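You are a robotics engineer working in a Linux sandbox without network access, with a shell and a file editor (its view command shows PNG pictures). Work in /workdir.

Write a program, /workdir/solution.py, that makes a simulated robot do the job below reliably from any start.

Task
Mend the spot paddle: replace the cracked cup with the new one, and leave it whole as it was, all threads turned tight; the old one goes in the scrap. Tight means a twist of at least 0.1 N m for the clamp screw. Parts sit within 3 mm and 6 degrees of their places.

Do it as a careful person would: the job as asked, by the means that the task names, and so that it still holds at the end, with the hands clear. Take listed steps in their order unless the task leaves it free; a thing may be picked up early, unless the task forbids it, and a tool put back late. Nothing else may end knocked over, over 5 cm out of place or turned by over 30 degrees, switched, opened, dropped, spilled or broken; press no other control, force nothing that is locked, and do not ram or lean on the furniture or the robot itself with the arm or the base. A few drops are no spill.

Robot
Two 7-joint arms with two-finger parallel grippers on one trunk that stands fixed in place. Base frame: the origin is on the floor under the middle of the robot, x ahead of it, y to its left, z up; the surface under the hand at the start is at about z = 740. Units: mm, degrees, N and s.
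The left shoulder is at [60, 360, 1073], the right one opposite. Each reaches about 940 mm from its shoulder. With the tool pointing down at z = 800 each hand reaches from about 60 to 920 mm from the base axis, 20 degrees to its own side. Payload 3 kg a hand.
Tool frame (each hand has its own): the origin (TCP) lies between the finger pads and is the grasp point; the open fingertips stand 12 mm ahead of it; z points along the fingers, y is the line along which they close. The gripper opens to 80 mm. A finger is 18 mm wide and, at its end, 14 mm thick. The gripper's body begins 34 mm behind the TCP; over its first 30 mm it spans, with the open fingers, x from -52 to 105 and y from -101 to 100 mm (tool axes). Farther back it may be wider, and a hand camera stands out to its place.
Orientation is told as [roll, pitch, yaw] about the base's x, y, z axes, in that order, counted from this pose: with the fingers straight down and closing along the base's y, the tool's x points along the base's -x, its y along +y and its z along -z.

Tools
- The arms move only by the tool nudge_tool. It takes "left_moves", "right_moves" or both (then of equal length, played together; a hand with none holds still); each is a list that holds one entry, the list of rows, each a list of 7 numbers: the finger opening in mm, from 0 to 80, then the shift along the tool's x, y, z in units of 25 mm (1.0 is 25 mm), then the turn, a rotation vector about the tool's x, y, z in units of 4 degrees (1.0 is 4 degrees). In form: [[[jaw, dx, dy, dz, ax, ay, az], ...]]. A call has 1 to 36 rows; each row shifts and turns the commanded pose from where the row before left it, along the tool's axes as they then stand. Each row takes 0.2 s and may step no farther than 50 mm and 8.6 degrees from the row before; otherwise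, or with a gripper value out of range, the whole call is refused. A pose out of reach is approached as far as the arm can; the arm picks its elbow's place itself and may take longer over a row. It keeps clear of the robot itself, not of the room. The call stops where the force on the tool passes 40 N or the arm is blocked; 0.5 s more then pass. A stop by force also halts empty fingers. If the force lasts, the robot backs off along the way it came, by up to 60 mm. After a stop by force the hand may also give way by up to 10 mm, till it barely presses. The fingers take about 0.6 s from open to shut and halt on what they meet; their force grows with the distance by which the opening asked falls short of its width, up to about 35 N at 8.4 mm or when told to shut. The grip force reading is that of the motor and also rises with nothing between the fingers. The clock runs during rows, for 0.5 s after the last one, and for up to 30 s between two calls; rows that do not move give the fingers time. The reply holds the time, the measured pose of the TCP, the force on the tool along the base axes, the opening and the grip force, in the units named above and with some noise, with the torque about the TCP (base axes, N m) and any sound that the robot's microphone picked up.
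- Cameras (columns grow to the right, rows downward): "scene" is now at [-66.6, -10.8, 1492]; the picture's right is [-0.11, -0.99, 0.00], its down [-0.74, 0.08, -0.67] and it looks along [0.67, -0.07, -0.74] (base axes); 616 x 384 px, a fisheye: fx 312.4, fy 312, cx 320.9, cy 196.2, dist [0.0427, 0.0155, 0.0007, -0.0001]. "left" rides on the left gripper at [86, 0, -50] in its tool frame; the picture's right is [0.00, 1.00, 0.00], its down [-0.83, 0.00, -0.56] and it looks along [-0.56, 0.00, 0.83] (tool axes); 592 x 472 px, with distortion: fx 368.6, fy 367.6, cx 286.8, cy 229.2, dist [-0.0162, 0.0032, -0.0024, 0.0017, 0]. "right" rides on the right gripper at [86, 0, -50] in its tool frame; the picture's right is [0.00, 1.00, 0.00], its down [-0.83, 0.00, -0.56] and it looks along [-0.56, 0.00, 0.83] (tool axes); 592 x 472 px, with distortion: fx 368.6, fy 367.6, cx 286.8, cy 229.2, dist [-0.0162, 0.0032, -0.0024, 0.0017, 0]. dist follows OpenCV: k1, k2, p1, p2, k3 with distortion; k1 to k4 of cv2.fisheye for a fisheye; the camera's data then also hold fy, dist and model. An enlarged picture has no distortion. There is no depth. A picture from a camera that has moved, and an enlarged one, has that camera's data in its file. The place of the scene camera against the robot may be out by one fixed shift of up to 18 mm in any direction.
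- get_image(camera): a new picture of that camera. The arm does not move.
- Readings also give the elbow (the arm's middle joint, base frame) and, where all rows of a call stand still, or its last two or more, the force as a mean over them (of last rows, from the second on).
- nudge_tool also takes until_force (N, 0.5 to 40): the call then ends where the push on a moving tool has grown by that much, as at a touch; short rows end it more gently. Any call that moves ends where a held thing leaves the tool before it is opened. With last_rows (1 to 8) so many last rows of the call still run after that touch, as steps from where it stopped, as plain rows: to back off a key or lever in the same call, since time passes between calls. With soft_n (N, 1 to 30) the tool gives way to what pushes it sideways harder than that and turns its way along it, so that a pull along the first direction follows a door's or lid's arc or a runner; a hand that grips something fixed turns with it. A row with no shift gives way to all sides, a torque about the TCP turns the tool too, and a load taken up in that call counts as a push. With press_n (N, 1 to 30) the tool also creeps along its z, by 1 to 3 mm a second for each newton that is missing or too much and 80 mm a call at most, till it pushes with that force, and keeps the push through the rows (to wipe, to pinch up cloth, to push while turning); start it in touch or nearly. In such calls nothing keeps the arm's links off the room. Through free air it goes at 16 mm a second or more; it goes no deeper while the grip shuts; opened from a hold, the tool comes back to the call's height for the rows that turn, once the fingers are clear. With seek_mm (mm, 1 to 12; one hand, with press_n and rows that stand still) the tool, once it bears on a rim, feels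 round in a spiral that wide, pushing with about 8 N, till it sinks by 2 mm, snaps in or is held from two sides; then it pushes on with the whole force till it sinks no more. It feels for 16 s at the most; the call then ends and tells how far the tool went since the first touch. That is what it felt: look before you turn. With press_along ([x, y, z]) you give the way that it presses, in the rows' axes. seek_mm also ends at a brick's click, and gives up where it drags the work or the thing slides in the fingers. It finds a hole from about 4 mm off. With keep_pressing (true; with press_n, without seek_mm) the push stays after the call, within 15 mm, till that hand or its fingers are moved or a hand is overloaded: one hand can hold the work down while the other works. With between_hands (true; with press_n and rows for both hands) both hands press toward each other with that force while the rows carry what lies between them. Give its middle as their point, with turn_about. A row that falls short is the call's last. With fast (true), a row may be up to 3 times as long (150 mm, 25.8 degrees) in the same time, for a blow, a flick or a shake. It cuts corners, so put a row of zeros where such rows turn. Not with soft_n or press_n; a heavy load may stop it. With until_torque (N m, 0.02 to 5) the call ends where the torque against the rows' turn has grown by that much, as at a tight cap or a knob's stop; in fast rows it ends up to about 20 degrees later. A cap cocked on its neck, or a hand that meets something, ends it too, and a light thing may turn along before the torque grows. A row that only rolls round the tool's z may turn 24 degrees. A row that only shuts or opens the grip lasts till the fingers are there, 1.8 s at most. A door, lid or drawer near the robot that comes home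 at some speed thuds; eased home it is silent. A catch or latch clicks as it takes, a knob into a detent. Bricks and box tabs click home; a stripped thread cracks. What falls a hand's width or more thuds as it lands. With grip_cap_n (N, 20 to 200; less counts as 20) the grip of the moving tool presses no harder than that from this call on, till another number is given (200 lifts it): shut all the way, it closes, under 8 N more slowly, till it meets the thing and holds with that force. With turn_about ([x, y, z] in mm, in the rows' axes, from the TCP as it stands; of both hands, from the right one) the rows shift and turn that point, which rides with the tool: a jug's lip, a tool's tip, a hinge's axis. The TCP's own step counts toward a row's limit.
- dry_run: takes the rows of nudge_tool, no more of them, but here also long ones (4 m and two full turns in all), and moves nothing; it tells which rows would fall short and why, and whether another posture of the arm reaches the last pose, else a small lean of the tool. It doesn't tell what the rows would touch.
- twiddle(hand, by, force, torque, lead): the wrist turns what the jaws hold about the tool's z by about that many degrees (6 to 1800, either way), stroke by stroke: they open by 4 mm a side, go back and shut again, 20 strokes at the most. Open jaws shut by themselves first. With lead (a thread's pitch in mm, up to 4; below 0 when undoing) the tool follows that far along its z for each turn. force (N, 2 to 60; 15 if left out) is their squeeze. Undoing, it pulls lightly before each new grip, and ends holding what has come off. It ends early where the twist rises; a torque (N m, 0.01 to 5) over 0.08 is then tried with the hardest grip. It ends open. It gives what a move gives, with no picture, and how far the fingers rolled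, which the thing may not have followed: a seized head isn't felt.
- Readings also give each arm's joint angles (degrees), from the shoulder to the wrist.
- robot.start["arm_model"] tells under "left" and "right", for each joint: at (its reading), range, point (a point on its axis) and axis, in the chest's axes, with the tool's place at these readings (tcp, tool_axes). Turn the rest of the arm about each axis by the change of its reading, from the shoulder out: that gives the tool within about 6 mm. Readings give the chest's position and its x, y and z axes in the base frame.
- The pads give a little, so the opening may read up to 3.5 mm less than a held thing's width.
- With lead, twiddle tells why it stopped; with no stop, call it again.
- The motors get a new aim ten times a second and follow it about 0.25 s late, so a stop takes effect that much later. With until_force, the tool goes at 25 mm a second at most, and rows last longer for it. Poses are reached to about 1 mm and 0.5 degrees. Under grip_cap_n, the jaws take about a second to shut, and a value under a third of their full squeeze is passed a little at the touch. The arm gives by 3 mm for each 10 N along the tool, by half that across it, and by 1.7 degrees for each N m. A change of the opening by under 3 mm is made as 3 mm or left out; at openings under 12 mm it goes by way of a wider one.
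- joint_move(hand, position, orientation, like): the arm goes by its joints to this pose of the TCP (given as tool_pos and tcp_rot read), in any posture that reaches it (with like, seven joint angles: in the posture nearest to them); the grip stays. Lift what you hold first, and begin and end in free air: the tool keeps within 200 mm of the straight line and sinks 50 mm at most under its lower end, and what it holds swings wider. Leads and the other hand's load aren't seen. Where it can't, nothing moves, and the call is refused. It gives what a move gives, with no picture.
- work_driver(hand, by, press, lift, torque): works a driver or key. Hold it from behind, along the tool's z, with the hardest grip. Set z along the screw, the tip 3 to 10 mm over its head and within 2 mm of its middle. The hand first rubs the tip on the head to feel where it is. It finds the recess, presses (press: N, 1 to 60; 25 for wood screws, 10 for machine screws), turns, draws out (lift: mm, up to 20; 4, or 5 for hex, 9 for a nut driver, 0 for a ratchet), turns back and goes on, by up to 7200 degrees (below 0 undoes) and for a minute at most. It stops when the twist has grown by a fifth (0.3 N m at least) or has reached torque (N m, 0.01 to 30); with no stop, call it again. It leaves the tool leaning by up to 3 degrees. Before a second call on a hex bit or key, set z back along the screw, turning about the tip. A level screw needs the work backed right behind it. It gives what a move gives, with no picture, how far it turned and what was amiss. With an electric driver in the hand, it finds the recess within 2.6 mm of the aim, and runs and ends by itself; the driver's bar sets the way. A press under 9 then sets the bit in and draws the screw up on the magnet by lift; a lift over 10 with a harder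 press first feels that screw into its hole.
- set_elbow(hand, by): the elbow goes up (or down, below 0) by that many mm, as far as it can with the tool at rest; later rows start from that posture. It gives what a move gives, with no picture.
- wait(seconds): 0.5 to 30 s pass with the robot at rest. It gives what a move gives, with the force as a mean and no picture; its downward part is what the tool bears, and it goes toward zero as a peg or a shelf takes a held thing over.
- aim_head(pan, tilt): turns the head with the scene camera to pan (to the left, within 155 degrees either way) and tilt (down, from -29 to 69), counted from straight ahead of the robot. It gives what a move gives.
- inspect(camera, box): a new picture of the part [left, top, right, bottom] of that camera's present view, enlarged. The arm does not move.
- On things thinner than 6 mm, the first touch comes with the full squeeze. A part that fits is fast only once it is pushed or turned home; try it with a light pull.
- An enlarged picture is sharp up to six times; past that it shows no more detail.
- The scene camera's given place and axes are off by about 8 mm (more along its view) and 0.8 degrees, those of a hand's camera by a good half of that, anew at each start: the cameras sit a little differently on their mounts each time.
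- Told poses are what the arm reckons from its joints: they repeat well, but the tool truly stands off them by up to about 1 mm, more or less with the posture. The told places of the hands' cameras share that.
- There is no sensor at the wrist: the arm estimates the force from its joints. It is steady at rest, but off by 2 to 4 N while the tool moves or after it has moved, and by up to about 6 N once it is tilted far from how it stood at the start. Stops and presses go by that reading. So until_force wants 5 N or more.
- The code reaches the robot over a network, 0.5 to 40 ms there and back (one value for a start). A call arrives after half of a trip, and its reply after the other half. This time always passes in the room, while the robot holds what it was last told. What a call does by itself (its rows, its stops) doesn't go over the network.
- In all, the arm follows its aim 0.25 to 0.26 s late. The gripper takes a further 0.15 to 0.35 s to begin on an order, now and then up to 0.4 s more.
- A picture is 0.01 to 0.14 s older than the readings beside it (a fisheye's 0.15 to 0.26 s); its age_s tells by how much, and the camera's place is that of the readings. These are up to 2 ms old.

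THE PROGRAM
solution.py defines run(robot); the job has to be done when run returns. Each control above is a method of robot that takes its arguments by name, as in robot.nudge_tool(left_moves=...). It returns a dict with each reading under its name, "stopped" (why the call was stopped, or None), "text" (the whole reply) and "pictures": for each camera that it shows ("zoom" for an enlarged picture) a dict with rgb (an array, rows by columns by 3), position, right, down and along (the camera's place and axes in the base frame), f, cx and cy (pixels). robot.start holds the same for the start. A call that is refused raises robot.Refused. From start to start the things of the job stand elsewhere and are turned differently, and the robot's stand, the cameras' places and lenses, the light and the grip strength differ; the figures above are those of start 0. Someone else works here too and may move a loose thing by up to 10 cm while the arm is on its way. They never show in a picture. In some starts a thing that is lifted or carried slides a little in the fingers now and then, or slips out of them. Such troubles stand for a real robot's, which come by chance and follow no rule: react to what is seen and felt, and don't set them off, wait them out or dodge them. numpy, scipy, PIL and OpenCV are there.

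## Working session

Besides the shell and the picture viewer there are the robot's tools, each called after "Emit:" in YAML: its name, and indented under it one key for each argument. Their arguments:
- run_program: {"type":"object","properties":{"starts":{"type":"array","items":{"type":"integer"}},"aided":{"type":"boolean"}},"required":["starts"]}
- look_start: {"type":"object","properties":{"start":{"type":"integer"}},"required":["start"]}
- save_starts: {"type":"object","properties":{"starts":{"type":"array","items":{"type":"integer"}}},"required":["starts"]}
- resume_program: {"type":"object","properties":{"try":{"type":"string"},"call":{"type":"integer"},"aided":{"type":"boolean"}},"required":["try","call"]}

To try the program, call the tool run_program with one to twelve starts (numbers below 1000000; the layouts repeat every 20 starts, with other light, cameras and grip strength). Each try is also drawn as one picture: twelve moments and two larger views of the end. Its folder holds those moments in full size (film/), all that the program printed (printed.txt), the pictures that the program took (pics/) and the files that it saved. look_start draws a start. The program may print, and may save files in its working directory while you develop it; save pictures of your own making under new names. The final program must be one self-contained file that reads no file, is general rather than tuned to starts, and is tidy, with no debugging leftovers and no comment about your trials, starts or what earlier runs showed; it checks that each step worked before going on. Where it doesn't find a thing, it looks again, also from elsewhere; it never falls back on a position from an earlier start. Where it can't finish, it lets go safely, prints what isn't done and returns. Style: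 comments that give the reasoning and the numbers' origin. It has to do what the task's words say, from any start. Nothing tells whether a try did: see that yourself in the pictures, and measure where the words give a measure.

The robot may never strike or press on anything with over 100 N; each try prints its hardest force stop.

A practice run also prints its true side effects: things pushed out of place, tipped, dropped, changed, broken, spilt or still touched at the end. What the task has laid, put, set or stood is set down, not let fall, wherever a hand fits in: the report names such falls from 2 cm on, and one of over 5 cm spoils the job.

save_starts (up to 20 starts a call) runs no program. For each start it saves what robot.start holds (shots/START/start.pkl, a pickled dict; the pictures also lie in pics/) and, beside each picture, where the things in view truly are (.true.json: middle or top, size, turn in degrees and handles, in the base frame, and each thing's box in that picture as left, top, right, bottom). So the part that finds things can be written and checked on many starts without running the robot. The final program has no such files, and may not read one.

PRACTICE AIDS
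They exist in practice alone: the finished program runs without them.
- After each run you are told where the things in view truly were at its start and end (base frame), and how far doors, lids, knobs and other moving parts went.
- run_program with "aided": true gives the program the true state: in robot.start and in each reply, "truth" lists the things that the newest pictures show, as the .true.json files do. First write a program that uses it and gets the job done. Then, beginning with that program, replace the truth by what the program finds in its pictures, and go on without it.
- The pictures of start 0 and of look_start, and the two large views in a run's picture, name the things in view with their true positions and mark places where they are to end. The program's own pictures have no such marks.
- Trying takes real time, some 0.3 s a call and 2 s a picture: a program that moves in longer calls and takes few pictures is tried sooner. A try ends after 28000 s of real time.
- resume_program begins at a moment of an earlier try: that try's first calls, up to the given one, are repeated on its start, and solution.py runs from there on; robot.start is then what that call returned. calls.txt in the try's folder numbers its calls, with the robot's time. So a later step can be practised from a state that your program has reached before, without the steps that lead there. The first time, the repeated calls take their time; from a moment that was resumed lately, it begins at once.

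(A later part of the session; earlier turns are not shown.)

```bash
cd /workdir && ls && wc -l src/* && grep -v "^  " runs/038_start203/log.txt | cut -c1-170 | head -80
```

```text
__pycache__
ba.py
ba1.py
ba2.py
base.py
cal0.py
dev.py
dims.py
ev.py
ex.py
fit0.py
fs.py
geo.py
m1.py
m2.py
mk.sh
old
ov.py
pics
runs
shots
show.py
solution.py
src
start0
t1.py
t10.py
t11.py
t12.py
t13.py
t14.py
t15.py
t2.py
t3.py
t4.py
t5.py
t6.py
t7.py
t8.py
t9.py
tmp
tools.py
v.py
   88 src/a_geometry.py
  156 src/b_parts.py
  137 src/b_shapes.py
  267 src/c_vision.py
  175 src/d_arm.py
  641 src/e_job.py
  104 src/x_dev.py
    5 src/y_short.py
 1573 total
> calibrate right
> calibrate left
SEEK v1 scrap tray (array([ 524.2, -141. ,  746.9,    0.4,    0.4,  179.7]), [0.7, 0.97], 'ERR [-0.8 -1.  -0.7] yaw -0.3 tilt 0/0') 1.2
FIT v2 scrap tray True 0.60 0.96 at [ 523.4 -140.3  748.     0.1    0.   179.7]  ERR [-1.6 -0.3  0.3] yaw -0.3 tilt 0/0
SEEK v3 new cup (array([562.6, 143.8, 770.6,   0.1,   0.1,   7. ]), [0.86, 1.0], 'ERR [-1.1 -0.2 -0.1] yaw -0.0 tilt 0/0') 0.9
FIT v4 new cup True 0.87 1.00 at [562.7 143.7 770.7  -0.    0.    6.9]  ERR [-1.1 -0.2 -0.2] yaw -0.1 tilt 0/0
SEEK v5 screwdriver (array([ 303.2, -258. ,  763.7,    0.3,    3.1,    0.1]), [0.75, 0.94], 'ERR [-3.3  0.1 -3.5] yaw -89.9 tilt 3/0') 0.4
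FIT v6 screwdriver True 0.72 0.90 at [ 302.4 -257.2  764.     0.     0.     0.5]  ERR [-4.   1.4  1. ] yaw -89.5 tilt 0/0
> bring left screw cover board [-122.  190.    8.    0.    0.    0.]
FIT v7 carrier True 0.82 0.85 at [405.   -0.2 748.2   0.1  -0.   -0.1] moved [ 0.3  0.1  0.1  0.1 -0.  -0. ] ERR [ 0.  -0.1 -0.3] yaw -0.1 tilt 0/0
> pick left screw cover [  0.    0.   14.  127.3 127.3   0. ]
> put left board [-122.  190.    8.    0.    0.    0.]
HELD v8 screw cover 0.93 [ 0.3 -0.2 -0.3 -0.1 -0.  -0.2] ERR [ 0.2 -0.4  0.2] yaw -0.2 tilt 0/0
FIT v9 screw cover True 0.95 0.72 at [312.8 189.2 755.9   0.    0.    0.3] moved [-0.1 -0.6  0.   0.   0.   0.3] ERR [-0.2 -0.8 -0.2] yaw 0.3 tilt 0/0
> use_driver 1
FIT v10 screwdriver True 0.77 0.71 at [ 303.1 -257.4  764.    -0.     0.    -0.6] moved [ 0.7 -0.2  0.  -0.   0.  -1.1] ERR [-3.3 -0.2  0.9] yaw 89.4 tilt 0/0
> pick right screwdriver [  0.   0.   0.   0. 180.   0.]
> stand_up
> drive left screw 1
> gauge 181.20511232782485
HELD v11 screwdriver 0.8 [ 5.6  0.1  3.8 -0.1 -2.3  0. ] ERR [ 5.7 -0.5  2.7] yaw 7.2 tilt 92/90 tip [  1.9  -0.2 176.8] grasp [-5.3 -0.1 -4.1]
FIT v12 carrier True 0.96 0.94 at [404.   -0.1 747.9  -0.1   0.1   0. ] moved [-1.   0.  -0.3 -0.1  0.1  0.1] ERR [-0.9 -0.1 -0.5] yaw 0.0 tilt 0/0
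HELD v13 screwdriver 0.88 [-0.  0.  0.  0. -0. -0.] ERR [ 5.7 -0.3  2.9] yaw -78.8 tilt 90/88 tip [  2.1  -0.2 179.1] grasp [-5.2 -0.1 -1.8]
FIT v14 carrier True 0.93 0.90 at [404.1   0.  747.8  -0.    0.1   0.1] moved [ 0.   0.2 -0.   0.  -0.   0.1] ERR [-0.9 -0.  -0.6] yaw 0.1 tilt 0/0
> drive right screw 1
> gauge 181.3004694850639
HELD v15 screwdriver 0.79 [ 0.1  0.1 -0.   0.3  0.1 -0. ] ERR [ 5.6 -0.1  2.7] yaw -89.6 tilt 90/88 tip [  1.8   0.7 179.1] grasp [-5.3 -0.2 -1.7]
FIT v16 carrier True 0.97 0.93 at [403.9   0.2 747.9  -0.    0.1   0.1] moved [-0.2  0.2  0.   0.   0.  -0.1] ERR [-1.1  0.2 -0.5] yaw 0.1 tilt 0/0
HELD v17 screwdriver 0.92 [ 0.1 -0.  -0.   0.   0.4  0. ] ERR [ 4.9 -0.5  0.6] yaw -73.0 tilt 90/88 tip [  0.4   0.8 181.7] grasp [-5.3 -0.2  0.8]
FIT v18 carrier True 0.94 0.97 at [403.7   0.1 747.9   0.    0.1   0.1] moved [-0.2 -0.1  0.   0.   0.1  0. ] ERR [-1.2  0.1 -0.5] yaw 0.1 tilt 0/0
> bring right screwdriver board [-131.6 -257.2   16.2    0.     0.    -0.6]
> put right board [-131.6 -257.2   16.2    0.     0.    -0.6]
> lay_down
!! Trying again: the screwdriver slipped out of the fingers.
> find right screwdriver
SEEK v19 screwdriver (array([ 439.2,  -62. ,  772.1,   -6.5,    7.1, -133.9]), [0.79, 0.85], 'ERR [-2.3  4.5 -0.5] yaw 86.7 tilt 8/79') 1.2
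FIT v20 screwdriver True 0.79 0.88 at [ 439.2  -62.8  771.7   -6.7    6.9 -134. ] moved [ 227.2   22.9  163.4  120.3    3.6 -124.7] ERR [-2.4  3.8 -0.6] yaw 86.5 tilt 8/7
FIT v21 screwdriver True 0.57 0.86 at [ 439.3  -63.2  771.5   -3.3   -1.4 -134.4] moved [ 0.1  0.3 -0.1 -0.  -0.1 -0.3] ERR [-2.6  3.8 -0.6] yaw 86.6 tilt 3/79
> pick right screwdriver [ 40.   0.   0.   0. 180.   0.]
!! Trying again: the fingers missed the screwdriver.
FIT v22 screwdriver True 0.62 0.86 at [ 439.7  -63.7  771.4   -3.4   -1.4 -134.7] moved [ 0.2  0.6 -0.1 -0.  -0.1 -0.3] ERR [-2.5  3.5 -0.6] yaw 86.3 tilt 3/79
> pick right screwdriver [ 40.   0.   0.   0. 180.   0.]
!! Trying again: the fingers missed the screwdriver.
FIT v23 screwdriver True 0.60 0.89 at [ 440.   -64.   771.3   -3.4   -1.4 -134.8] moved [-0.1  0.4 -0.1 -0.  -0.1 -0.1] ERR [-2.3  3.4 -0.7] yaw 86.2 tilt 3/79
> pick right screwdriver [ 40.   0.   0.   0. 180.   0.]
!! Trying again: the fingers missed the screwdriver.
FIT v24 screwdriver True 0.59 0.86 at [ 440.   -64.5  771.3   -3.3   -1.4 -134.6] moved [ 0.4  0.3 -0.   0.   0.1  0.2] ERR [-2.2  2.7 -0.8] yaw 86.3 tilt 3/79
> pick right screwdriver [ 40.   0.   0.   0. 180.   0.]
!! Trying again: the fingers missed the screwdriver.
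FIT v25 screwdriver True 0.61 0.89 at [ 440.8  -65.1  771.2   -3.4   -1.4 -135.2] moved [-0.1  1.  -0.1 -0.  -0.  -0.6] ERR [-2.   3.7 -0.8] yaw 86.7 tilt 3/79
> pick right screwdriver [ 40.   0.   0.   0. 180.   0.]
!! Trying again: the fingers missed the screwdriver.
FIT v26 screwdriver True 0.59 0.86 at [ 440.3  -64.9  771.1   -3.4   -1.4 -134.9] moved [ 0.1 -0.5 -0.2  0.  -0.   0.3] ERR [-2.1  3.6 -0.9] yaw 87.0 tilt 3/79
> pick right screwdriver [ 40.   0.   0.   0. 180.   0.]
!! Trying again: the fingers missed the screwdriver.
FIT v27 screwdriver True 0.59 0.89 at [ 440.4  -65.2  771.    -3.5   -1.4 -135.1] moved [ 0.1  0.3 -0.1 -0.  -0.  -0.1] ERR [-2.2  3.5 -1. ] yaw 86.9 tilt 3/79
> pick right screwdriver [ 40.   0.   0.   0. 180.   0.]
!! Trying again: the fingers missed the screwdriver.
FIT v28 screwdriver True 0.56 0.86 at [ 440.6  -65.4  770.8   -3.5   -1.5 -135.3] moved [ 0.   0.3 -0.2 -0.  -0.1 -0.2] ERR [-2.2  3.4 -1. ] yaw 86.7 tilt 3/79
> pick right screwdriver [ 40.   0.   0.   0. 180.   0.]
!! Trying again: the fingers missed the screwdriver.
FIT v29 screwdriver True 0.63 0.91 at [ 440.7  -65.8  770.5   -3.7   -1.5 -135.6] moved [ 0.2  0.3 -0.3 -0.  -0.1 -0.3] ERR [-2.4  3.4 -1.2] yaw 86.3 tilt 3/79
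> pick right screwdriver [ 40.   0.   0.   0. 180.   0.]
!! Trying again: the fingers missed the screwdriver.
```

```bash
cd /workdir && cat src/e_job.py
```

```text
# ----------------------------------------------------------------------- job

HOVER = 45    # above a grasp, the whole part is in the picture
THREAD = 4    # a screw is in by 4 turns of 1 mm
SURE = 0.5    # right poses find 60 to 95 % of their edges and colours, wrong ones under half
# Holes take the pins from 1.3 mm off, so tries 1 mm apart leave no gap.
PECKS = [(0, 0), (0, 0), (0, 1), (0, -1), (1, 0), (-1, 0), (0, 2), (0, -2), (1.5, 1.5), (-1.5, -1.5), (1.5, -1.5), (-1.5, 1.5)]


class Bench:
    """What stands where, and the two arms that work on it."""

    def __init__(self, robot):
        self.robot, self.busy = robot, None
        self.left, self.right = Arm(robot, "left"), Arm(robot, "right")
        self.board, self.stand = Thing("board", BOARD + FITTINGS), Thing("stand", STAND)
        self.carrier, self.tray = Thing("carrier", CARRIER), Thing("scrap tray", TRAY, twins=spins(4))
        self.old, self.new = cup_part("cracked cup", YELLOW), cup_part("new cup", BLUE)
        # The cup's wall leaves no room for a finger beside the strip, except at its end;
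        # opened to 28 mm, that finger can feel the cup's flange.
        self.strip = flat_part("pad strip", slat(5, BLACK), 44, [-5, 0.9], (-46, -25, 0, 25), 28)
        self.bar = flat_part("clamp bar", slat(9, STEEL), 49, [-2.5, 4.5, 1], (0, -20, 20, -42))
        self.cover = flat_part("screw cover", COVER, 59, [2, 6], (0, -20, 20, -42))
        self.screws = [screw_part("left screw", 1), screw_part("right screw", -1)]
        stack = [self.old, self.strip, self.bar, *self.screws, self.cover]
        for part in stack:
            part.place = self.seat_of(part)
        self.driver, self.home = screwdriver(), None
        self.things = [self.board, self.stand, self.carrier, self.tray, self.driver, self.new, *stack]
        self.taken = Shape()  # places on the board that turned out not to be free

    # ------------------------------------------------------------ the scene

    def seat_of(self, part):
        """Strip and bar slide the last 7 mm down the pins alone, which lets the fingers hold them that much deeper."""
        return Place(self.carrier, part.seat, PIN_TOP - part.seat[2, 3], fall=7 if part in (self.strip, self.bar) else 0.7)

    def shape_of(self, thing):
        """Its shape with all that sits on it."""
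        return thing.shape + union(part.shape.at(part.place.offset) for part in self.things if part.place and part.place.base is thing)

    def around(self, *spared):
        """All that is known to stand there, but for these things and those in the hands."""
        spared += (self.left.load, self.right.load)
        pairs = [(thing, thing.place.base if thing.place else thing) for thing in self.things]
        return TABLE + union(thing.shape.at(thing.where) for thing, base in pairs
                             if base.pose is not None and not base.lost and thing not in spared and base not in spared)

    def obstacles(self, *spared):
        return self.around(*spared) + LEAFLET.at(self.board.pose)

    def go(self, arm, goal):
        """Takes an arm over everything to a pose, with the other one out of the way."""
        if self.busy not in (None, arm):
            self.park(self.busy)
        self.busy = arm
        # Each hand spans 200 mm, and a load sticks out beyond that.
        if norm((self.left.aim if arm is self.right else self.right.aim)[:2, 3] - goal[:2, 3]) < 260:
            return False
        ceiling = self.around().points[:, 2].max(initial=BOARD_TOP + PIN_TOP) + 10
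        for higher in 0, 40:
            if arm.travel(goal, ceiling + higher):
                return True
            arm.move(raised(arm.aim, 40))
        return False

    def park(self, arm):
        self.busy = None
        arm.travel(pose(420, 560 * arm.side, 1050) @ DOWN, BOARD_TOP + 130)

    # -------------------------------------------------------------- looking

    def orbit(self, arm, point, distance):
        """Three views of a point from three sides."""
        views, middle = [], arm.wrist_middle(point)
        for yaw in sorted((middle - 85, middle, middle + 85), reverse=arm.yaw > middle):
            goal = arm.lookout(point, distance, yaw)
            while self.board.pose is not None and arm.body.at(goal).room(self.obstacles()) < 25:
                goal = raised(goal, 20)
            self.go(arm, goal)
            views.append(arm.view())
        return views

    def calibrate(self, arm):
        """Finds carrier and board, and by them how the camera sits on this hand and tints its pictures."""
        shape = self.shape_of(self.carrier)
        for x, y in (500, 0), (550, 150), (550, -150), (400, 0), (650, 0):
            point = np.array([x, y, BOARD_TOP])
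            self.go(arm, arm.lookout(point, 450, 0))
            views = [arm.view()]
            floor = TABLE.at(pose(z=8))
            C = search(self.old.shape.at(self.old.seat) + COVER.at(self.cover.seat), [SAME], views, floor, point, 400)
            if C is None:
                continue
            C = level(C)
            views += self.orbit(arm, carry(C, np.array([-15, 0, 40])), 200)

            # Each view alone puts the carrier somewhere; the right mount makes them agree.
            def seen(view, p, T):
                return view.pose @ inv(view.pose @ nudge(p[:6])) @ T
            singly = [refine(shape, C, [view], [8, 8, 5, 0.7, 0.7, 1], Shape()) for view in views]
            marks = shape.points[::40]
            p = least_squares(lambda p: np.r_[
                np.concatenate([(view.pixels(marks, seen(view, p, C @ pose(*p[6:]))) - view.pixels(marks, T)).ravel() / 5
                                for view, T in zip(views, singly)]),
                p / [5, 5, 5, 0.6, 0.6, 0.6, 20, 20, 0.5, 5]], np.zeros(10), loss="soft_l1").x
            fix, C = nudge(p[:6]), C @ pose(*p[6:])
            for view in views:
                view.pose = view.pose @ fix

            # Then all edges of all views settle mount, carrier and board together.
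            board = BOARD + FITTINGS + STAND.at(STAND_AT)
            B = C @ inv(CARRIER_AT)
            if support(board, B, views, shape.at(C))[0] < SURE:
                B = refine(board, B, views, [50, 50, 0.3, 0.1, 0.1, 8], shape.at(C))
            p = adjust([(view, what, lambda p, view=view, T=T, k=k: seen(view, p, T @ pose(*p[k:k + 4])))
                        for view in views for what, T, k in ((shape, C, 6), (board, B, 10))],
                       np.zeros(14), [4, 4, 4, 0.5, 0.5, 0.5] + [3, 3, 0.3, 1] * 2, Shape(), (5, 4, 3, 2, 1.5))
            C, B = C @ pose(*p[6:10]), B @ pose(*p[10:])
            for view in views:
                view.pose = view.pose @ nudge(p[:6])
            if min(support(shape, C, views, Shape())[0], support(board, B, views, shape.at(C))[0]) > SURE:
                arm.mount = arm.mount @ fix @ nudge(p[:6])
                arm.cast = np.median(np.concatenate([view.tints_at(view.pixels(view.shown(BOARD, B, shape.at(C)).spots[:, :3], B))
                                                     for view in views]), axis=0) - COLOURS[SLATE, :3]
                self.carrier.pose, self.board.pose, self.stand.pose = C, B, B @ STAND_AT
                return
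        raise Trouble("the paddle was not found")

    def fit(self, thing, views, start=None, doubt=(3, 3, 0.5, 0.5, 0.5, 2)):
        """Corrects a thing's pose by the views; False if they don't show it there."""
        if thing is self.stand:
            start, doubt = self.board.pose @ STAND_AT, (1.1, 1.1, 0.2, 0.1, 0.1, 0.3)
        elif start is None:
            start = thing.pose
            if thing in (self.carrier, self.tray):
                start, doubt = level(start), (3, 3, 0.3, 0.2, 0.2, 1.5)
        shape, around = self.shape_of(thing), self.around(thing)
        T = refine(shape, start, views, doubt, around)
        edges, colours = support(shape, T, views, around)
        # A flat part finds its long edges also when it is far off along them.
        if edges < (0.75 if thing in (self.strip, self.bar, self.cover) else SURE) or colours < SURE:
            return False
        if thing is self.driver:  # it is round, so its roll means nothing
            T = T @ turn(x=-np.degrees(np.arctan2(T[2, 1], T[2, 2])))
        thing.pose, thing.lost = T, False
        return True

    def seek(self, thing, views, point, radius):
        """Searches the views for a thing; of its twin poses, the one nearest to the last is kept."""
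        T = search(self.shape_of(thing), thing.lies, views, self.around(thing), point, radius)
        if T is not None and thing.pose is not None:
            T = min((T @ twin for twin in thing.twins), key=lambda T: apart(T, thing.pose)[1])
        return T

    def find(self, arm, thing, haunts=()):
        """Looks for a thing where it was last, then over ever more of the table."""
        points = [carry(self.board.pose, np.array([x, y, 20]))
                  for x, y in ((0, 0), (60, 200), (-100, 180), (-100, -180), (60, -200), (-200, 0), (0, 380), (0, -380))]
        if thing.pose is not None:
            last = np.r_[carry(thing.pose, thing.shape.middle)[:2], BOARD_TOP + 20]
            points = [last] + sorted(points, key=lambda point: norm(point - last))
        for point in points:
            views, shape, around = self.orbit(arm, point, 260), self.shape_of(thing), self.around(thing)
            found = [refine(shape, T, views, [2] * 6, around) for T in haunts] + [self.seek(thing, views, point, 170)]
            shares = [0 if T is None else np.prod(support(shape, T, views, around)) for T in found]
            T = found[np.argmax(shares)]
            if max(shares) > 0.3 and self.fit(thing, self.orbit(arm, carry(T, shape.middle), 170), T, [2] * 6):
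                return
        raise Trouble(f"the {thing.name} was not found")

    def survey(self):
        """Finds the loose things."""
        middle = self.board.pose[:3, 3]
        self.go(self.left, self.left.lookout(middle + [40, 0, 0], 450, 0))
        views = [self.left.view()]
        for thing in self.tray, self.new, self.driver:
            T = self.seek(thing, views, middle, 450)
            if T is None or not self.fit(thing, views, level(T) @ pose(z=-thing.shape.points[:, 2].min()), (3, 3, 0.3, 0.3, 0.3, 2)):
                thing.pose = T
                self.find(self.left, thing)

    # ------------------------------------------------------ moving the parts

    def room(self, arm, T, grip, obstacles):
        """The room for the hand, open and shut, that holds a thing at T in this way."""
        body = hand(grip.opening) + hand(grip.width)
        return body.at(T @ grip.tool).room(obstacles) if arm.reaches(T @ grip.tool) else -np.inf

    def choose_grip(self, arm, thing, place):
        """The first grip with room both here and at the place; else the one with most room here."""
        obstacles, T = self.obstacles(thing), thing.where
        rooms = {grip: self.room(arm, T, grip, obstacles) for grip in thing.grips}
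        for twin in thing.twins:
            for grip in thing.grips:
                if rooms[grip] > 0.3 and self.room(arm, place.release @ twin, grip, obstacles) > 0:
                    return grip
        grip = max(thing.grips, key=lambda grip: min(rooms[grip], 1))
        if rooms[grip] < -2:
            raise Trouble(f"the {thing.name} lies so that it cannot be grasped")
        return grip

    def choose_twin(self, arm, thing, grip, place):
        """The way round that leaves the hand most room at the place; 1 mm is enough."""
        obstacles = self.obstacles(thing)
        return max(thing.twins, key=lambda twin: round(min(1, self.room(arm, place.release @ twin, grip, obstacles)), 1))

    def spare_place(self, arm, thing):
        """A free pair of rests, else a free patch of the board, that the hand can get at."""
        if thing in self.screws:
            return Place(self.stand, STAND_HOLES[self.screws.index(thing)], 23, fall=4)
        if thing is self.driver:
            return self.home
        height = -thing.shape.points[:, 2].min()
        patches = [pose(x, y, height, yaw) for yaw in (0, 90, -90, 180) for x in range(-150, 160, 20) for y in range(-270, 280, 20)]
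        here = inv(self.board.pose) @ thing.where
        patches.sort(key=lambda T: norm(T[:2, 3] - here[:2, 3]) + abs(heading(T)))
        obstacles, loose = self.obstacles(thing), self.obstacles(thing, self.board) + self.taken
        fittings = FITTINGS.at(self.board.pose)
        for offset in RESTS * (thing in (self.cover, self.bar, self.strip)) + patches:
            T, shape = self.board.pose @ offset, thing.shape.at(offset)
            inside = np.all(abs(shape.points[:, :2]) < [170, 290])
            if (inside and shape.at(self.board.pose).room(loose if offset[2, 3] == 8 else loose + fittings) > 7
                    and (not arm.load or self.room(arm, T, arm.grip, obstacles) > -1)
                    and any(self.room(arm, T, grip, obstacles) > 0.3 for grip in thing.grips)):
                return Place(self.board, offset, play=np.inf)
        raise Trouble(f"there is no free place for the {thing.name}")

    def confirm(self, arm, thing, place):
        """Measures a place with the hand still empty, since the thing will hide much of it.

        The hand looks from where it will come with the thing, so that the camera's errors cancel.
        """
        for searched in False, True:
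            if place.base.lost:
                self.find(arm, place.base)
            grip = self.choose_grip(arm, thing, place)
            self.go(arm, raised(place.pose, place.depth + HOVER) @ self.choose_twin(arm, thing, grip, place) @ grip.tool)
            place.base.lost = not (self.fit(place.base, [arm.view()]) or searched)
            if not place.base.lost:
                return

    def locate(self, arm, thing, place, haunts):
        """Brings the open hand over a thing and measures where that is.  Gives the grip to take it by."""
        whole = thing.place.base if thing.place else thing
        for searched in False, True:
            for lost in place.base, whole:
                if lost.lost:
                    self.find(arm, lost, haunts if lost is thing else ())
            grip = self.choose_grip(arm, thing, place)
            arm.jaw = grip.opening
            if not self.go(arm, thing.where @ grip.tool @ pose(z=-HOVER)):
                raise Mishap(f"the hand did not get to the {thing.name}")
            views = [arm.view()]
            whole.lost = not (self.fit(whole, views) or searched or whole is self.stand)
            if whole is thing and not thing.lost and place.base in (self.carrier, self.tray) and norm((thing.pose - place.pose)[:3, 3]) < 20:
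                place.base.lost = not (self.fit(place.base, views) or searched)
            if not (whole.lost or place.base.lost):
                return grip

    def pick(self, arm, thing, grip):
        T = thing.where
        goal = T @ grip.tool
        arm.jaw = grip.opening
< truncated lines 267-327 >
...room there.
            if (self.room(arm, place.release @ twin, arm.grip, self.obstacles()) < -1.5
                    or place.base is self.carrier and tilt(goal) < 170):
                raise Mishap(f"the {thing.name} has to be taken another way")
            if not self.go(arm, goal):
                self.avoid(thing, place)
                raise Mishap(f"the hand did not get the {thing.name} to its place")
            arm.check_grip()
            # A cup hides all of the carrier, and the other parts too much of it to trust a wide correction.
            if place.play < 3 and thing is not self.new:
                seen = self.fit(place.base, [arm.view()], place.base.pose, (0.6, 0.6, 0.2, 0.1, 0.1, 0.4))
                if not seen and place.base is self.carrier:
                    raise Mishap("the carrier is not where it was")
            if max(apart(goal, over())) < 4:
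                return

    def avoid(self, thing, place):
        if place.base is self.board:
            self.taken += thing.shape.at(place.pose)

    def let_go(self, arm):
        """Opens the fingers and draws them straight back."""
        arm.set_jaw(max(arm.grip.opening if arm.grip else 18, arm.jaw))
        arm.move(arm.aim @ pose(z=-30))

    def recover(self, arm, mishap):
        print(f"Trying again: {mishap}.")
        if not arm.load:
            self.let_go(arm)

    def bring(self, arm, thing, place):
        """Gets a thing to a place, whatever happens on the way.  Each round begins with a look."""
        haunts, doubtful = [thing.where, place.pose], [place]
        for _ in range(10):
            try:
                if arm.load:
                    self.put(arm, self.spare_place(arm, thing))
                if thing.lost:
                    self.find(arm, thing, haunts)
                for other in doubtful:
                    if other.base in (self.carrier, self.tray):
                        self.confirm(arm, thing, other)
                doubtful = []
                grip = self.locate(arm, thing, place, haunts)
                if not thing.place and place.holds(thing):
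                    thing.place = place if place.play < 3 else None
                    return
                self.pick(arm, thing, grip)
                self.put(arm, place)
            except Mishap as mishap:
                self.recover(arm, mishap)
                doubtful = [place] if place.base is self.carrier or thing is self.driver else [self.seat_of(thing), place]
        raise Trouble(f"the {thing.name} could not be put in its place")

    def mouth_of(self, screw):
        """Where it stands on its thread before that has taken."""
        return Place(self.carrier, raised(screw.seat, THREAD), 23 - THREAD)

    def set_aside(self, arm, thing):
        self.bring(arm, thing, self.spare_place(arm, thing))

    def seat(self, thing):
        self.bring(self.left, thing, self.seat_of(thing))

    def close_up(self):
        """The cover rests on its catch, 1 mm high, and snaps past it at 12 to 20 N.  11 mm of push are about 30 N."""
        arm = self.left
        self.seat(self.cover)
        arm.set_jaw(0)
        for y in 0, 25, -25:
            top = self.cover.where @ pose(0, y, 12 + 12, -90) @ DOWN
            if self.go(arm, raised(top, 5)):
                arm.move(raised(top, -11), 0.7, rest=2, free=False)
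                arm.move(raised(top, 15), 4)
            if "snap" in arm.heard:
                return
        raise Trouble("the cover did not snap home")

    def scrap(self):
        """The cup's middle, 41 mm from its holes, goes over the middle of the tray's 4 mm floor."""
        obstacles = self.obstacles(self.old)
        places = [Place(self.tray, spin @ pose(41, 0, 4 + 22.7), 21, 15) for spin in spins(4)]
        self.bring(self.right, self.old, max(places, key=lambda place: min(1, self.room(self.right, place.pose, self.old.grips[0], obstacles))))

    # ----------------------------------------------------------- the screws

    def straddle(self, screw, yaw):
        """Sets the open fingers round a screw in the carrier, their tips 0.9 mm over the bar."""
        arm, tool = self.right, screw.seat @ pose(0, 0, 12, yaw) @ DOWN
        arm.grip = screw.grips[0]
        for _ in range(4):
            arm.set_jaw(arm.grip.opening)
            self.go(arm, raised(self.carrier.pose @ tool, HOVER))
            if not self.fit(self.carrier, [arm.view()]):
                self.find(arm, self.carrier)
                continue
            goal = self.carrier.pose @ tool
            arm.move(raised(goal, 12))
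            bar = arm.lower(raised(goal, 3)) + 3
            bar = arm.touch(goal) if bar < 4.5 else bar
            if abs(bar) < 2:
                arm.move(raised(goal, bar + 2), 2, free=False)
                arm.move(raised(goal, bar + 0.9), 2)
                return
        raise Trouble(f"the fingers did not get round the {screw.name}")

    def spin(self, screw, way, strokes):
        """Turns a screw with the finger tips, 80 degrees a stroke: more would meet a pin.  Ends gripping it."""
        arm, step = self.right, way * np.array([0, 0, 20 / 360, 0, 0, 20])
        stroke = [(0, step)] * 4 + [(18, STILL)] + [(18, -step)] * 4 + [(0, STILL)]
        for _ in range(10):
            self.straddle(screw, 90 + 40 * way)
            going = arm.set_jaw(0) and arm.grasps()
            while going and strokes > 0:
                going = arm.send(stroke * 3) and arm.grasps() and apart(arm.pose, arm.aim)[0] < 2.5
                strokes -= 3 if going else 1
            if going:
                return
        raise Trouble(f"the {screw.name} could not be turned")

    def undo(self, screw):
        """4 turns are 18 strokes.  A screw that is free follows a lift of 3 mm."""
        arm = self.right
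        for strokes in 21, 6, 6, 6:
            self.spin(screw, -1, strokes)
            grasp = arm.aim
            arm.move(raised(grasp, 3), 1.5, free=False)
            free = arm.lag > -1.5 and arm.grasps()
            arm.move(grasp, 1.5, free=False)
            if free:
                self.let_go(arm)
                screw.place = self.mouth_of(screw)
                return self.set_aside(arm, screw)
        raise Trouble(f"the {screw.name} did not come loose")

    def proud(self):
        """How far the head just let go of stands above the bar, felt with shut fingers.  It is 4 mm high."""
        arm, grasp = self.right, self.right.pose
        arm.set_jaw(18)
        arm.move(raised(grasp, 12))
        arm.set_jaw(0)
        height = arm.touch(raised(grasp, 4 - 0.9))
        arm.move(raised(grasp, 30))
        return height

    def run_in(self, screw):
        """Turns a screw down onto the bar with the finger tips."""
        self.bring(self.right, screw, self.mouth_of(screw))
        for strokes in 21, 9, 9, 9:
            self.spin(screw, 1, strokes)
            if self.proud() < 1:
                screw.place = self.seat_of(screw)
                return
        raise Trouble(f"the {screw.name} did not go down")

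    # ------------------------------------------------------ the screwdriver

    def swing(self, angle, rise):
        """Turns the screwdriver about its tip, which is held up; it pivots between the pads as the hand comes upright."""
        arm = self.right
        start, hinge = arm.aim, arm.aim @ inv(arm.grip.tool) @ pose(TIP)
        lean = as_nudge(inv(start) @ pose(*start[:3, 3], heading(start)) @ DOWN)
        for t in np.linspace(0.1, 1, 10):
            T = raised(hinge @ turn(y=t * angle) @ pose(-TIP), t * rise)
            goal = start @ nudge(t * lean)
            goal[:3, 3] = carry(T, arm.grip.tool[:3, 3])
            if not arm.move(goal, 6, free=False):
                break
        arm.grip = Grip(inv(T) @ arm.aim, arm.grip.opening, arm.grip.width)

    def stand_up(self):
        """Gets the screwdriver, which was picked up lying, in line with the fingers.

        Its tip is led along the board, 30 degrees downward, into the corner at
        the stand's far side.  That holds it, and 5 N turn it in the grip.
        """
        arm = self.right
        corner = self.stand.pose @ pose(8.5 + 2, 0, 2, 180)
        near, there = (corner @ pose(-back) @ turn(y=30) @ pose(-TIP) @ arm.grip.tool for back in (15, 0))
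        if not self.go(arm, raised(near, 35)):
            raise Mishap("the hand did not get the screwdriver to the stand")
        arm.move(raised(near, -2), 3, free=False)
        arm.move(there, 3, free=False)
        self.swing(60, 6)
        arm.move(pose(6) @ arm.aim)

    def lay_down(self):
        """Sets the tip down, 65 degrees steep at most, and lowers the handle about it."""
        arm = self.right
        self.go(arm, raised(self.home.pose, 200) @ turn(z=90 - 90 * np.sign(arm.grip.tool[1, 1])) @ DOWN)
        arm.check_grip()
        along = inv(arm.grip.tool)[:3, 0]
        # Lying on its tip, the handle's middle is 2 mm above the board at 5 degrees.
        steep = np.clip(np.degrees(np.arctan2(along[2], abs(along[0]))), 5, 65)
        goal = self.home.pose @ pose(TIP, 0, -14) @ turn(y=steep) @ pose(-TIP) @ arm.grip.tool
        if not self.go(arm, raised(goal, 20)):
            raise Mishap("the hand did not get the screwdriver to its place")
        arm.move(goal, 2, free=False)
        self.swing(5 - steep, 0)
        arm.lower(raised(arm.aim, -1.5))
        arm.load, self.driver.pose = None, self.home.pose
        self.let_go(arm)

    def poise(self, point, height, yaw):
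        """The hand's pose, at that yaw, that has the screwdriver upright over a point of the carrier."""
        tool = turn(y=90) @ pose(-TIP) @ self.right.grip.tool
        return raised(pose(*carry(self.carrier.pose, np.array(point)), yaw - heading(tool)) @ tool, height)

    def gauge(self, yaw):
        """One picture doesn't tell how far the tip stands out, so that is felt on the middle of the bar."""
        arm, bar = self.right, (0, 0, 58)
        self.go(arm, self.poise(bar, 25, yaw))
        if arm.check_grip() < SURE or tilt(self.poise(bar, 0, yaw)) < 165:
            raise Mishap("the screwdriver is not in line with the fingers")
        if not self.fit(self.carrier, [arm.view()]):
            self.carrier.lost = True
            raise Mishap("the carrier is not where it was")
        arm.move(self.poise(bar, 12, yaw))
        longer = arm.lower(self.poise(bar, -12, yaw)) - 12
        arm.grip.tool = pose(-longer) @ arm.grip.tool
        arm.move(self.poise(bar, 12, yaw), 4)

    def drive(self, screw, way):
        """Tightens a screw to 0.3 N m, or (way -1) breaks it loose.

        The bit drops into the cross within 90 degrees, and 45 more from the
        seat make that twist.  The threads bear three times as much.
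        """
        arm = self.right
        yaw = arm.wrist_middle(self.carrier.pose[:3, 3]) + 90 * way

        def twist(angle):
            about_bit = inv(arm.grip.tool) @ turn(x=way * angle / 3) @ arm.grip.tool
            arm.send([(0, as_nudge(about_bit))] * 3)
            return way * arm.reading("wrist_torque")[2]
        for peck in PECKS:
            self.gauge(yaw)
            head = screw.seat[:3, 3] + [*peck, 4]
            self.go(arm, self.poise(head, 7, yaw))
            arm.check_grip(lathe(BLADE), [[1, 0.5, 0.1, 0.5, 1, 0.1]])
            self.fit(self.carrier, [arm.view()], doubt=(0.6, 0.6, 0.2, 0.1, 0.1, 0.4))
            arm.move(self.poise(head, 3, yaw), rest=1)
            # The cross is 3 mm deep, and 3 mm more press with 10 N.
            arm.move(self.poise(head, -6, yaw), 1, free=False)
            # The wrist's estimate of the twist drifts by 0.1 N m, so it is read against
            # that with the bit eased back by 3 degrees, which is within its play.
            tight = any(twist(15) - twist(-3) > 0.3 and way > 0 for _ in range(15))
            arm.move(raised(arm.aim, 20), 3)
            if tight or way < 0:
                return
        raise Trouble(f"the {screw.name} did not get tight")

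    def use_driver(self, screws, way):
        """Fetches the screwdriver, works these screws, and lays it back where it was taken from."""
        arm, driver, screws = self.right, self.driver, list(screws)
        for _ in range(6):
            try:
                if self.carrier.lost:
                    self.find(arm, self.carrier)
                grip = self.locate(arm, driver, self.home or Place(driver, SAME), ())
                self.home = self.home or Place(self.board, inv(self.board.pose) @ level(driver.pose) @ pose(z=16), play=15, turn=10)
                self.pick(arm, driver, grip)
                self.stand_up()
                while screws:
                    self.drive(screws[0], way)
                    screws.pop(0)
            except Mishap as mishap:
                self.recover(arm, mishap)
            if self.home:
                self.bring(arm, driver, self.home)
            if not screws:
                return
        raise Trouble("the screwdriver could not be worked")

    def leave(self):
        """Sets down what is still held, opens the hands and takes them away."""
        for arm in self.left, self.right:
            if arm is not self.busy:
                continue
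            try:
                if arm.load:
                    self.put(arm, self.spare_place(arm, arm.load))
            except (Mishap, Trouble):
                if arm.load:
                    arm.lower(raised(arm.aim, BOARD_TOP - arm.body.at(arm.aim).points[:, 2].min()))
            arm.load = None
            self.let_go(arm)
            self.park(arm)


def run(robot):
    bench = Bench(robot)
    left, right, screws = bench.left, bench.right, bench.screws
    steps = [("clear the view", bench.park, left),
             ("find the paddle with the right hand", bench.calibrate, right),
             ("find the paddle with the left hand", bench.calibrate, left),
             ("find the scrap tray, the new cup and the screwdriver", bench.survey),
             ("take the cover off", bench.set_aside, left, bench.cover),
             *[(f"take the {screw.name} out", bench.undo, screw) for screw in screws],
             *[(f"take the {part.name} off", bench.set_aside, left, part) for part in (bench.bar, bench.strip)],
             ("scrap the cracked cup", bench.scrap),
             *[(f"fit the {part.name}", bench.seat, part) for part in (bench.new, bench.strip, bench.bar)],
             *[(f"run the {screw.name} in", bench.run_in, screw) for screw in screws],
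             ("tighten the screws", bench.use_driver, screws, 1),
             ("press the cover on", bench.close_up)]
    try:
        while steps:
            _, step, *arguments = steps[0]
            step(*arguments)
            steps.pop(0)
        print("The paddle is mended.")
    except (Mishap, Trouble, robot.Refused) as reason:
        print(f"Giving up: {reason}. Not done: {'; '.join(step[0] for step in steps)}.")
    finally:
        bench.leave()
```

```bash
cd /workdir && sed -n 262,330p src/e_job.py
```

```text
    def pick(self, arm, thing, grip):
        T = thing.where
        goal = T @ grip.tool
        arm.jaw = grip.opening
        arm.move(goal @ pose(z=-16))
        short = arm.lower(goal @ pose(z=-2))
        if short < 1.5:
            # Where the tips have to get within a hair of something, they feel for it.
            near = self.room(arm, raised(T, -1.5), grip, self.obstacles(thing)) < 0
            short = arm.touch(raised(goal, -0.9)) if near else 0
            short *= short > -1.6  # else they felt nothing
            arm.move(raised(goal, short), 1.5, free=False)
        if short > 2.5:
            raise Mishap(f"the fingers met something beside the {thing.name}")
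        arm.grip = Grip(inv(T) @ arm.pose, grip.opening, grip.width)
        arm.set_jaw(0)
        thing.loosen()
        if not arm.grasps():
            raise Mishap(f"the fingers missed the {thing.name}")
        # The fingers centre the thing between them and turn it square to them.
        slid = as_nudge(inv(grip.tool) @ arm.grip.tool) * [1, 0, 1, 0, 1, 0]
        arm.load, arm.grip.tool = thing, grip.tool @ nudge(slid)
        # What jams on the pins takes the carrier along, which drags the arm down by 4 mm
        # or more.  The cover is pulled briskly, so that the carrier's inertia helps.
        goal = arm.aim
        for height in 9, 18, 27, 36:
            if not arm.move(raised(goal, height), 9 if thing is self.cover else 4.5, free=False) or arm.lag < -3:
                arm.load = None
                arm.lower(goal)
                raise Mishap(f"the {thing.name} did not come free")
        arm.heard = ""

    def put(self, arm, place):
        """Lines the load up over a place and lowers it; where it misses, it is tried a little aside."""
        thing = arm.load
        if thing is self.driver:
            return self.lay_down()
        twin = self.choose_twin(arm, thing, arm.grip, place)
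        for peck in PECKS if place.play < 3 else PECKS[:1]:
            self.line_up(arm, place, twin)
            grip = arm.grip.tool
            end = place.pose @ pose(*peck) @ twin @ grip
            for height in 6, 3:
                arm.move(raised(end, place.depth + height), rest=1)
            if place.base is self.carrier and norm(grip[:2, 3]) > 10:
                # Held beside its holes, a part that misses the pins tips in the
                # fingers under less force than the arm can feel.  But it shows.
                arm.lower(raised(end, max(place.depth - 6, place.fall)))
                arm.check_grip()
            if apart(grip, arm.grip.tool)[1] < 2.5 and arm.lower(raised(end, place.fall)) < 1.8:
                arm.load, thing.pose = None, place.pose @ twin
                return self.let_go(arm)
            arm.move(raised(arm.aim, place.depth + 5), 4)
        self.avoid(thing, place)
        raise Mishap(f"the {thing.name} did not go into its place")

    def line_up(self, arm, place, twin):
        """Brings the load 16 mm over the way in, and measures it and the place till both stay as they are."""
        thing = arm.load

        def over():
            return raised(place.pose, place.depth + 16) @ twin @ arm.grip.tool
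        for _ in range(4):
            goal = over()
            # A hand that leans much sees too little of the carrier, and has little room there.
            if (self.room(arm, place.release @ twin, arm.grip, self.obstacles()) < -1.5
                    or place.base is self.carrier and tilt(goal) < 170):
                raise Mishap(f"the {thing.name} has to be taken another way")
```

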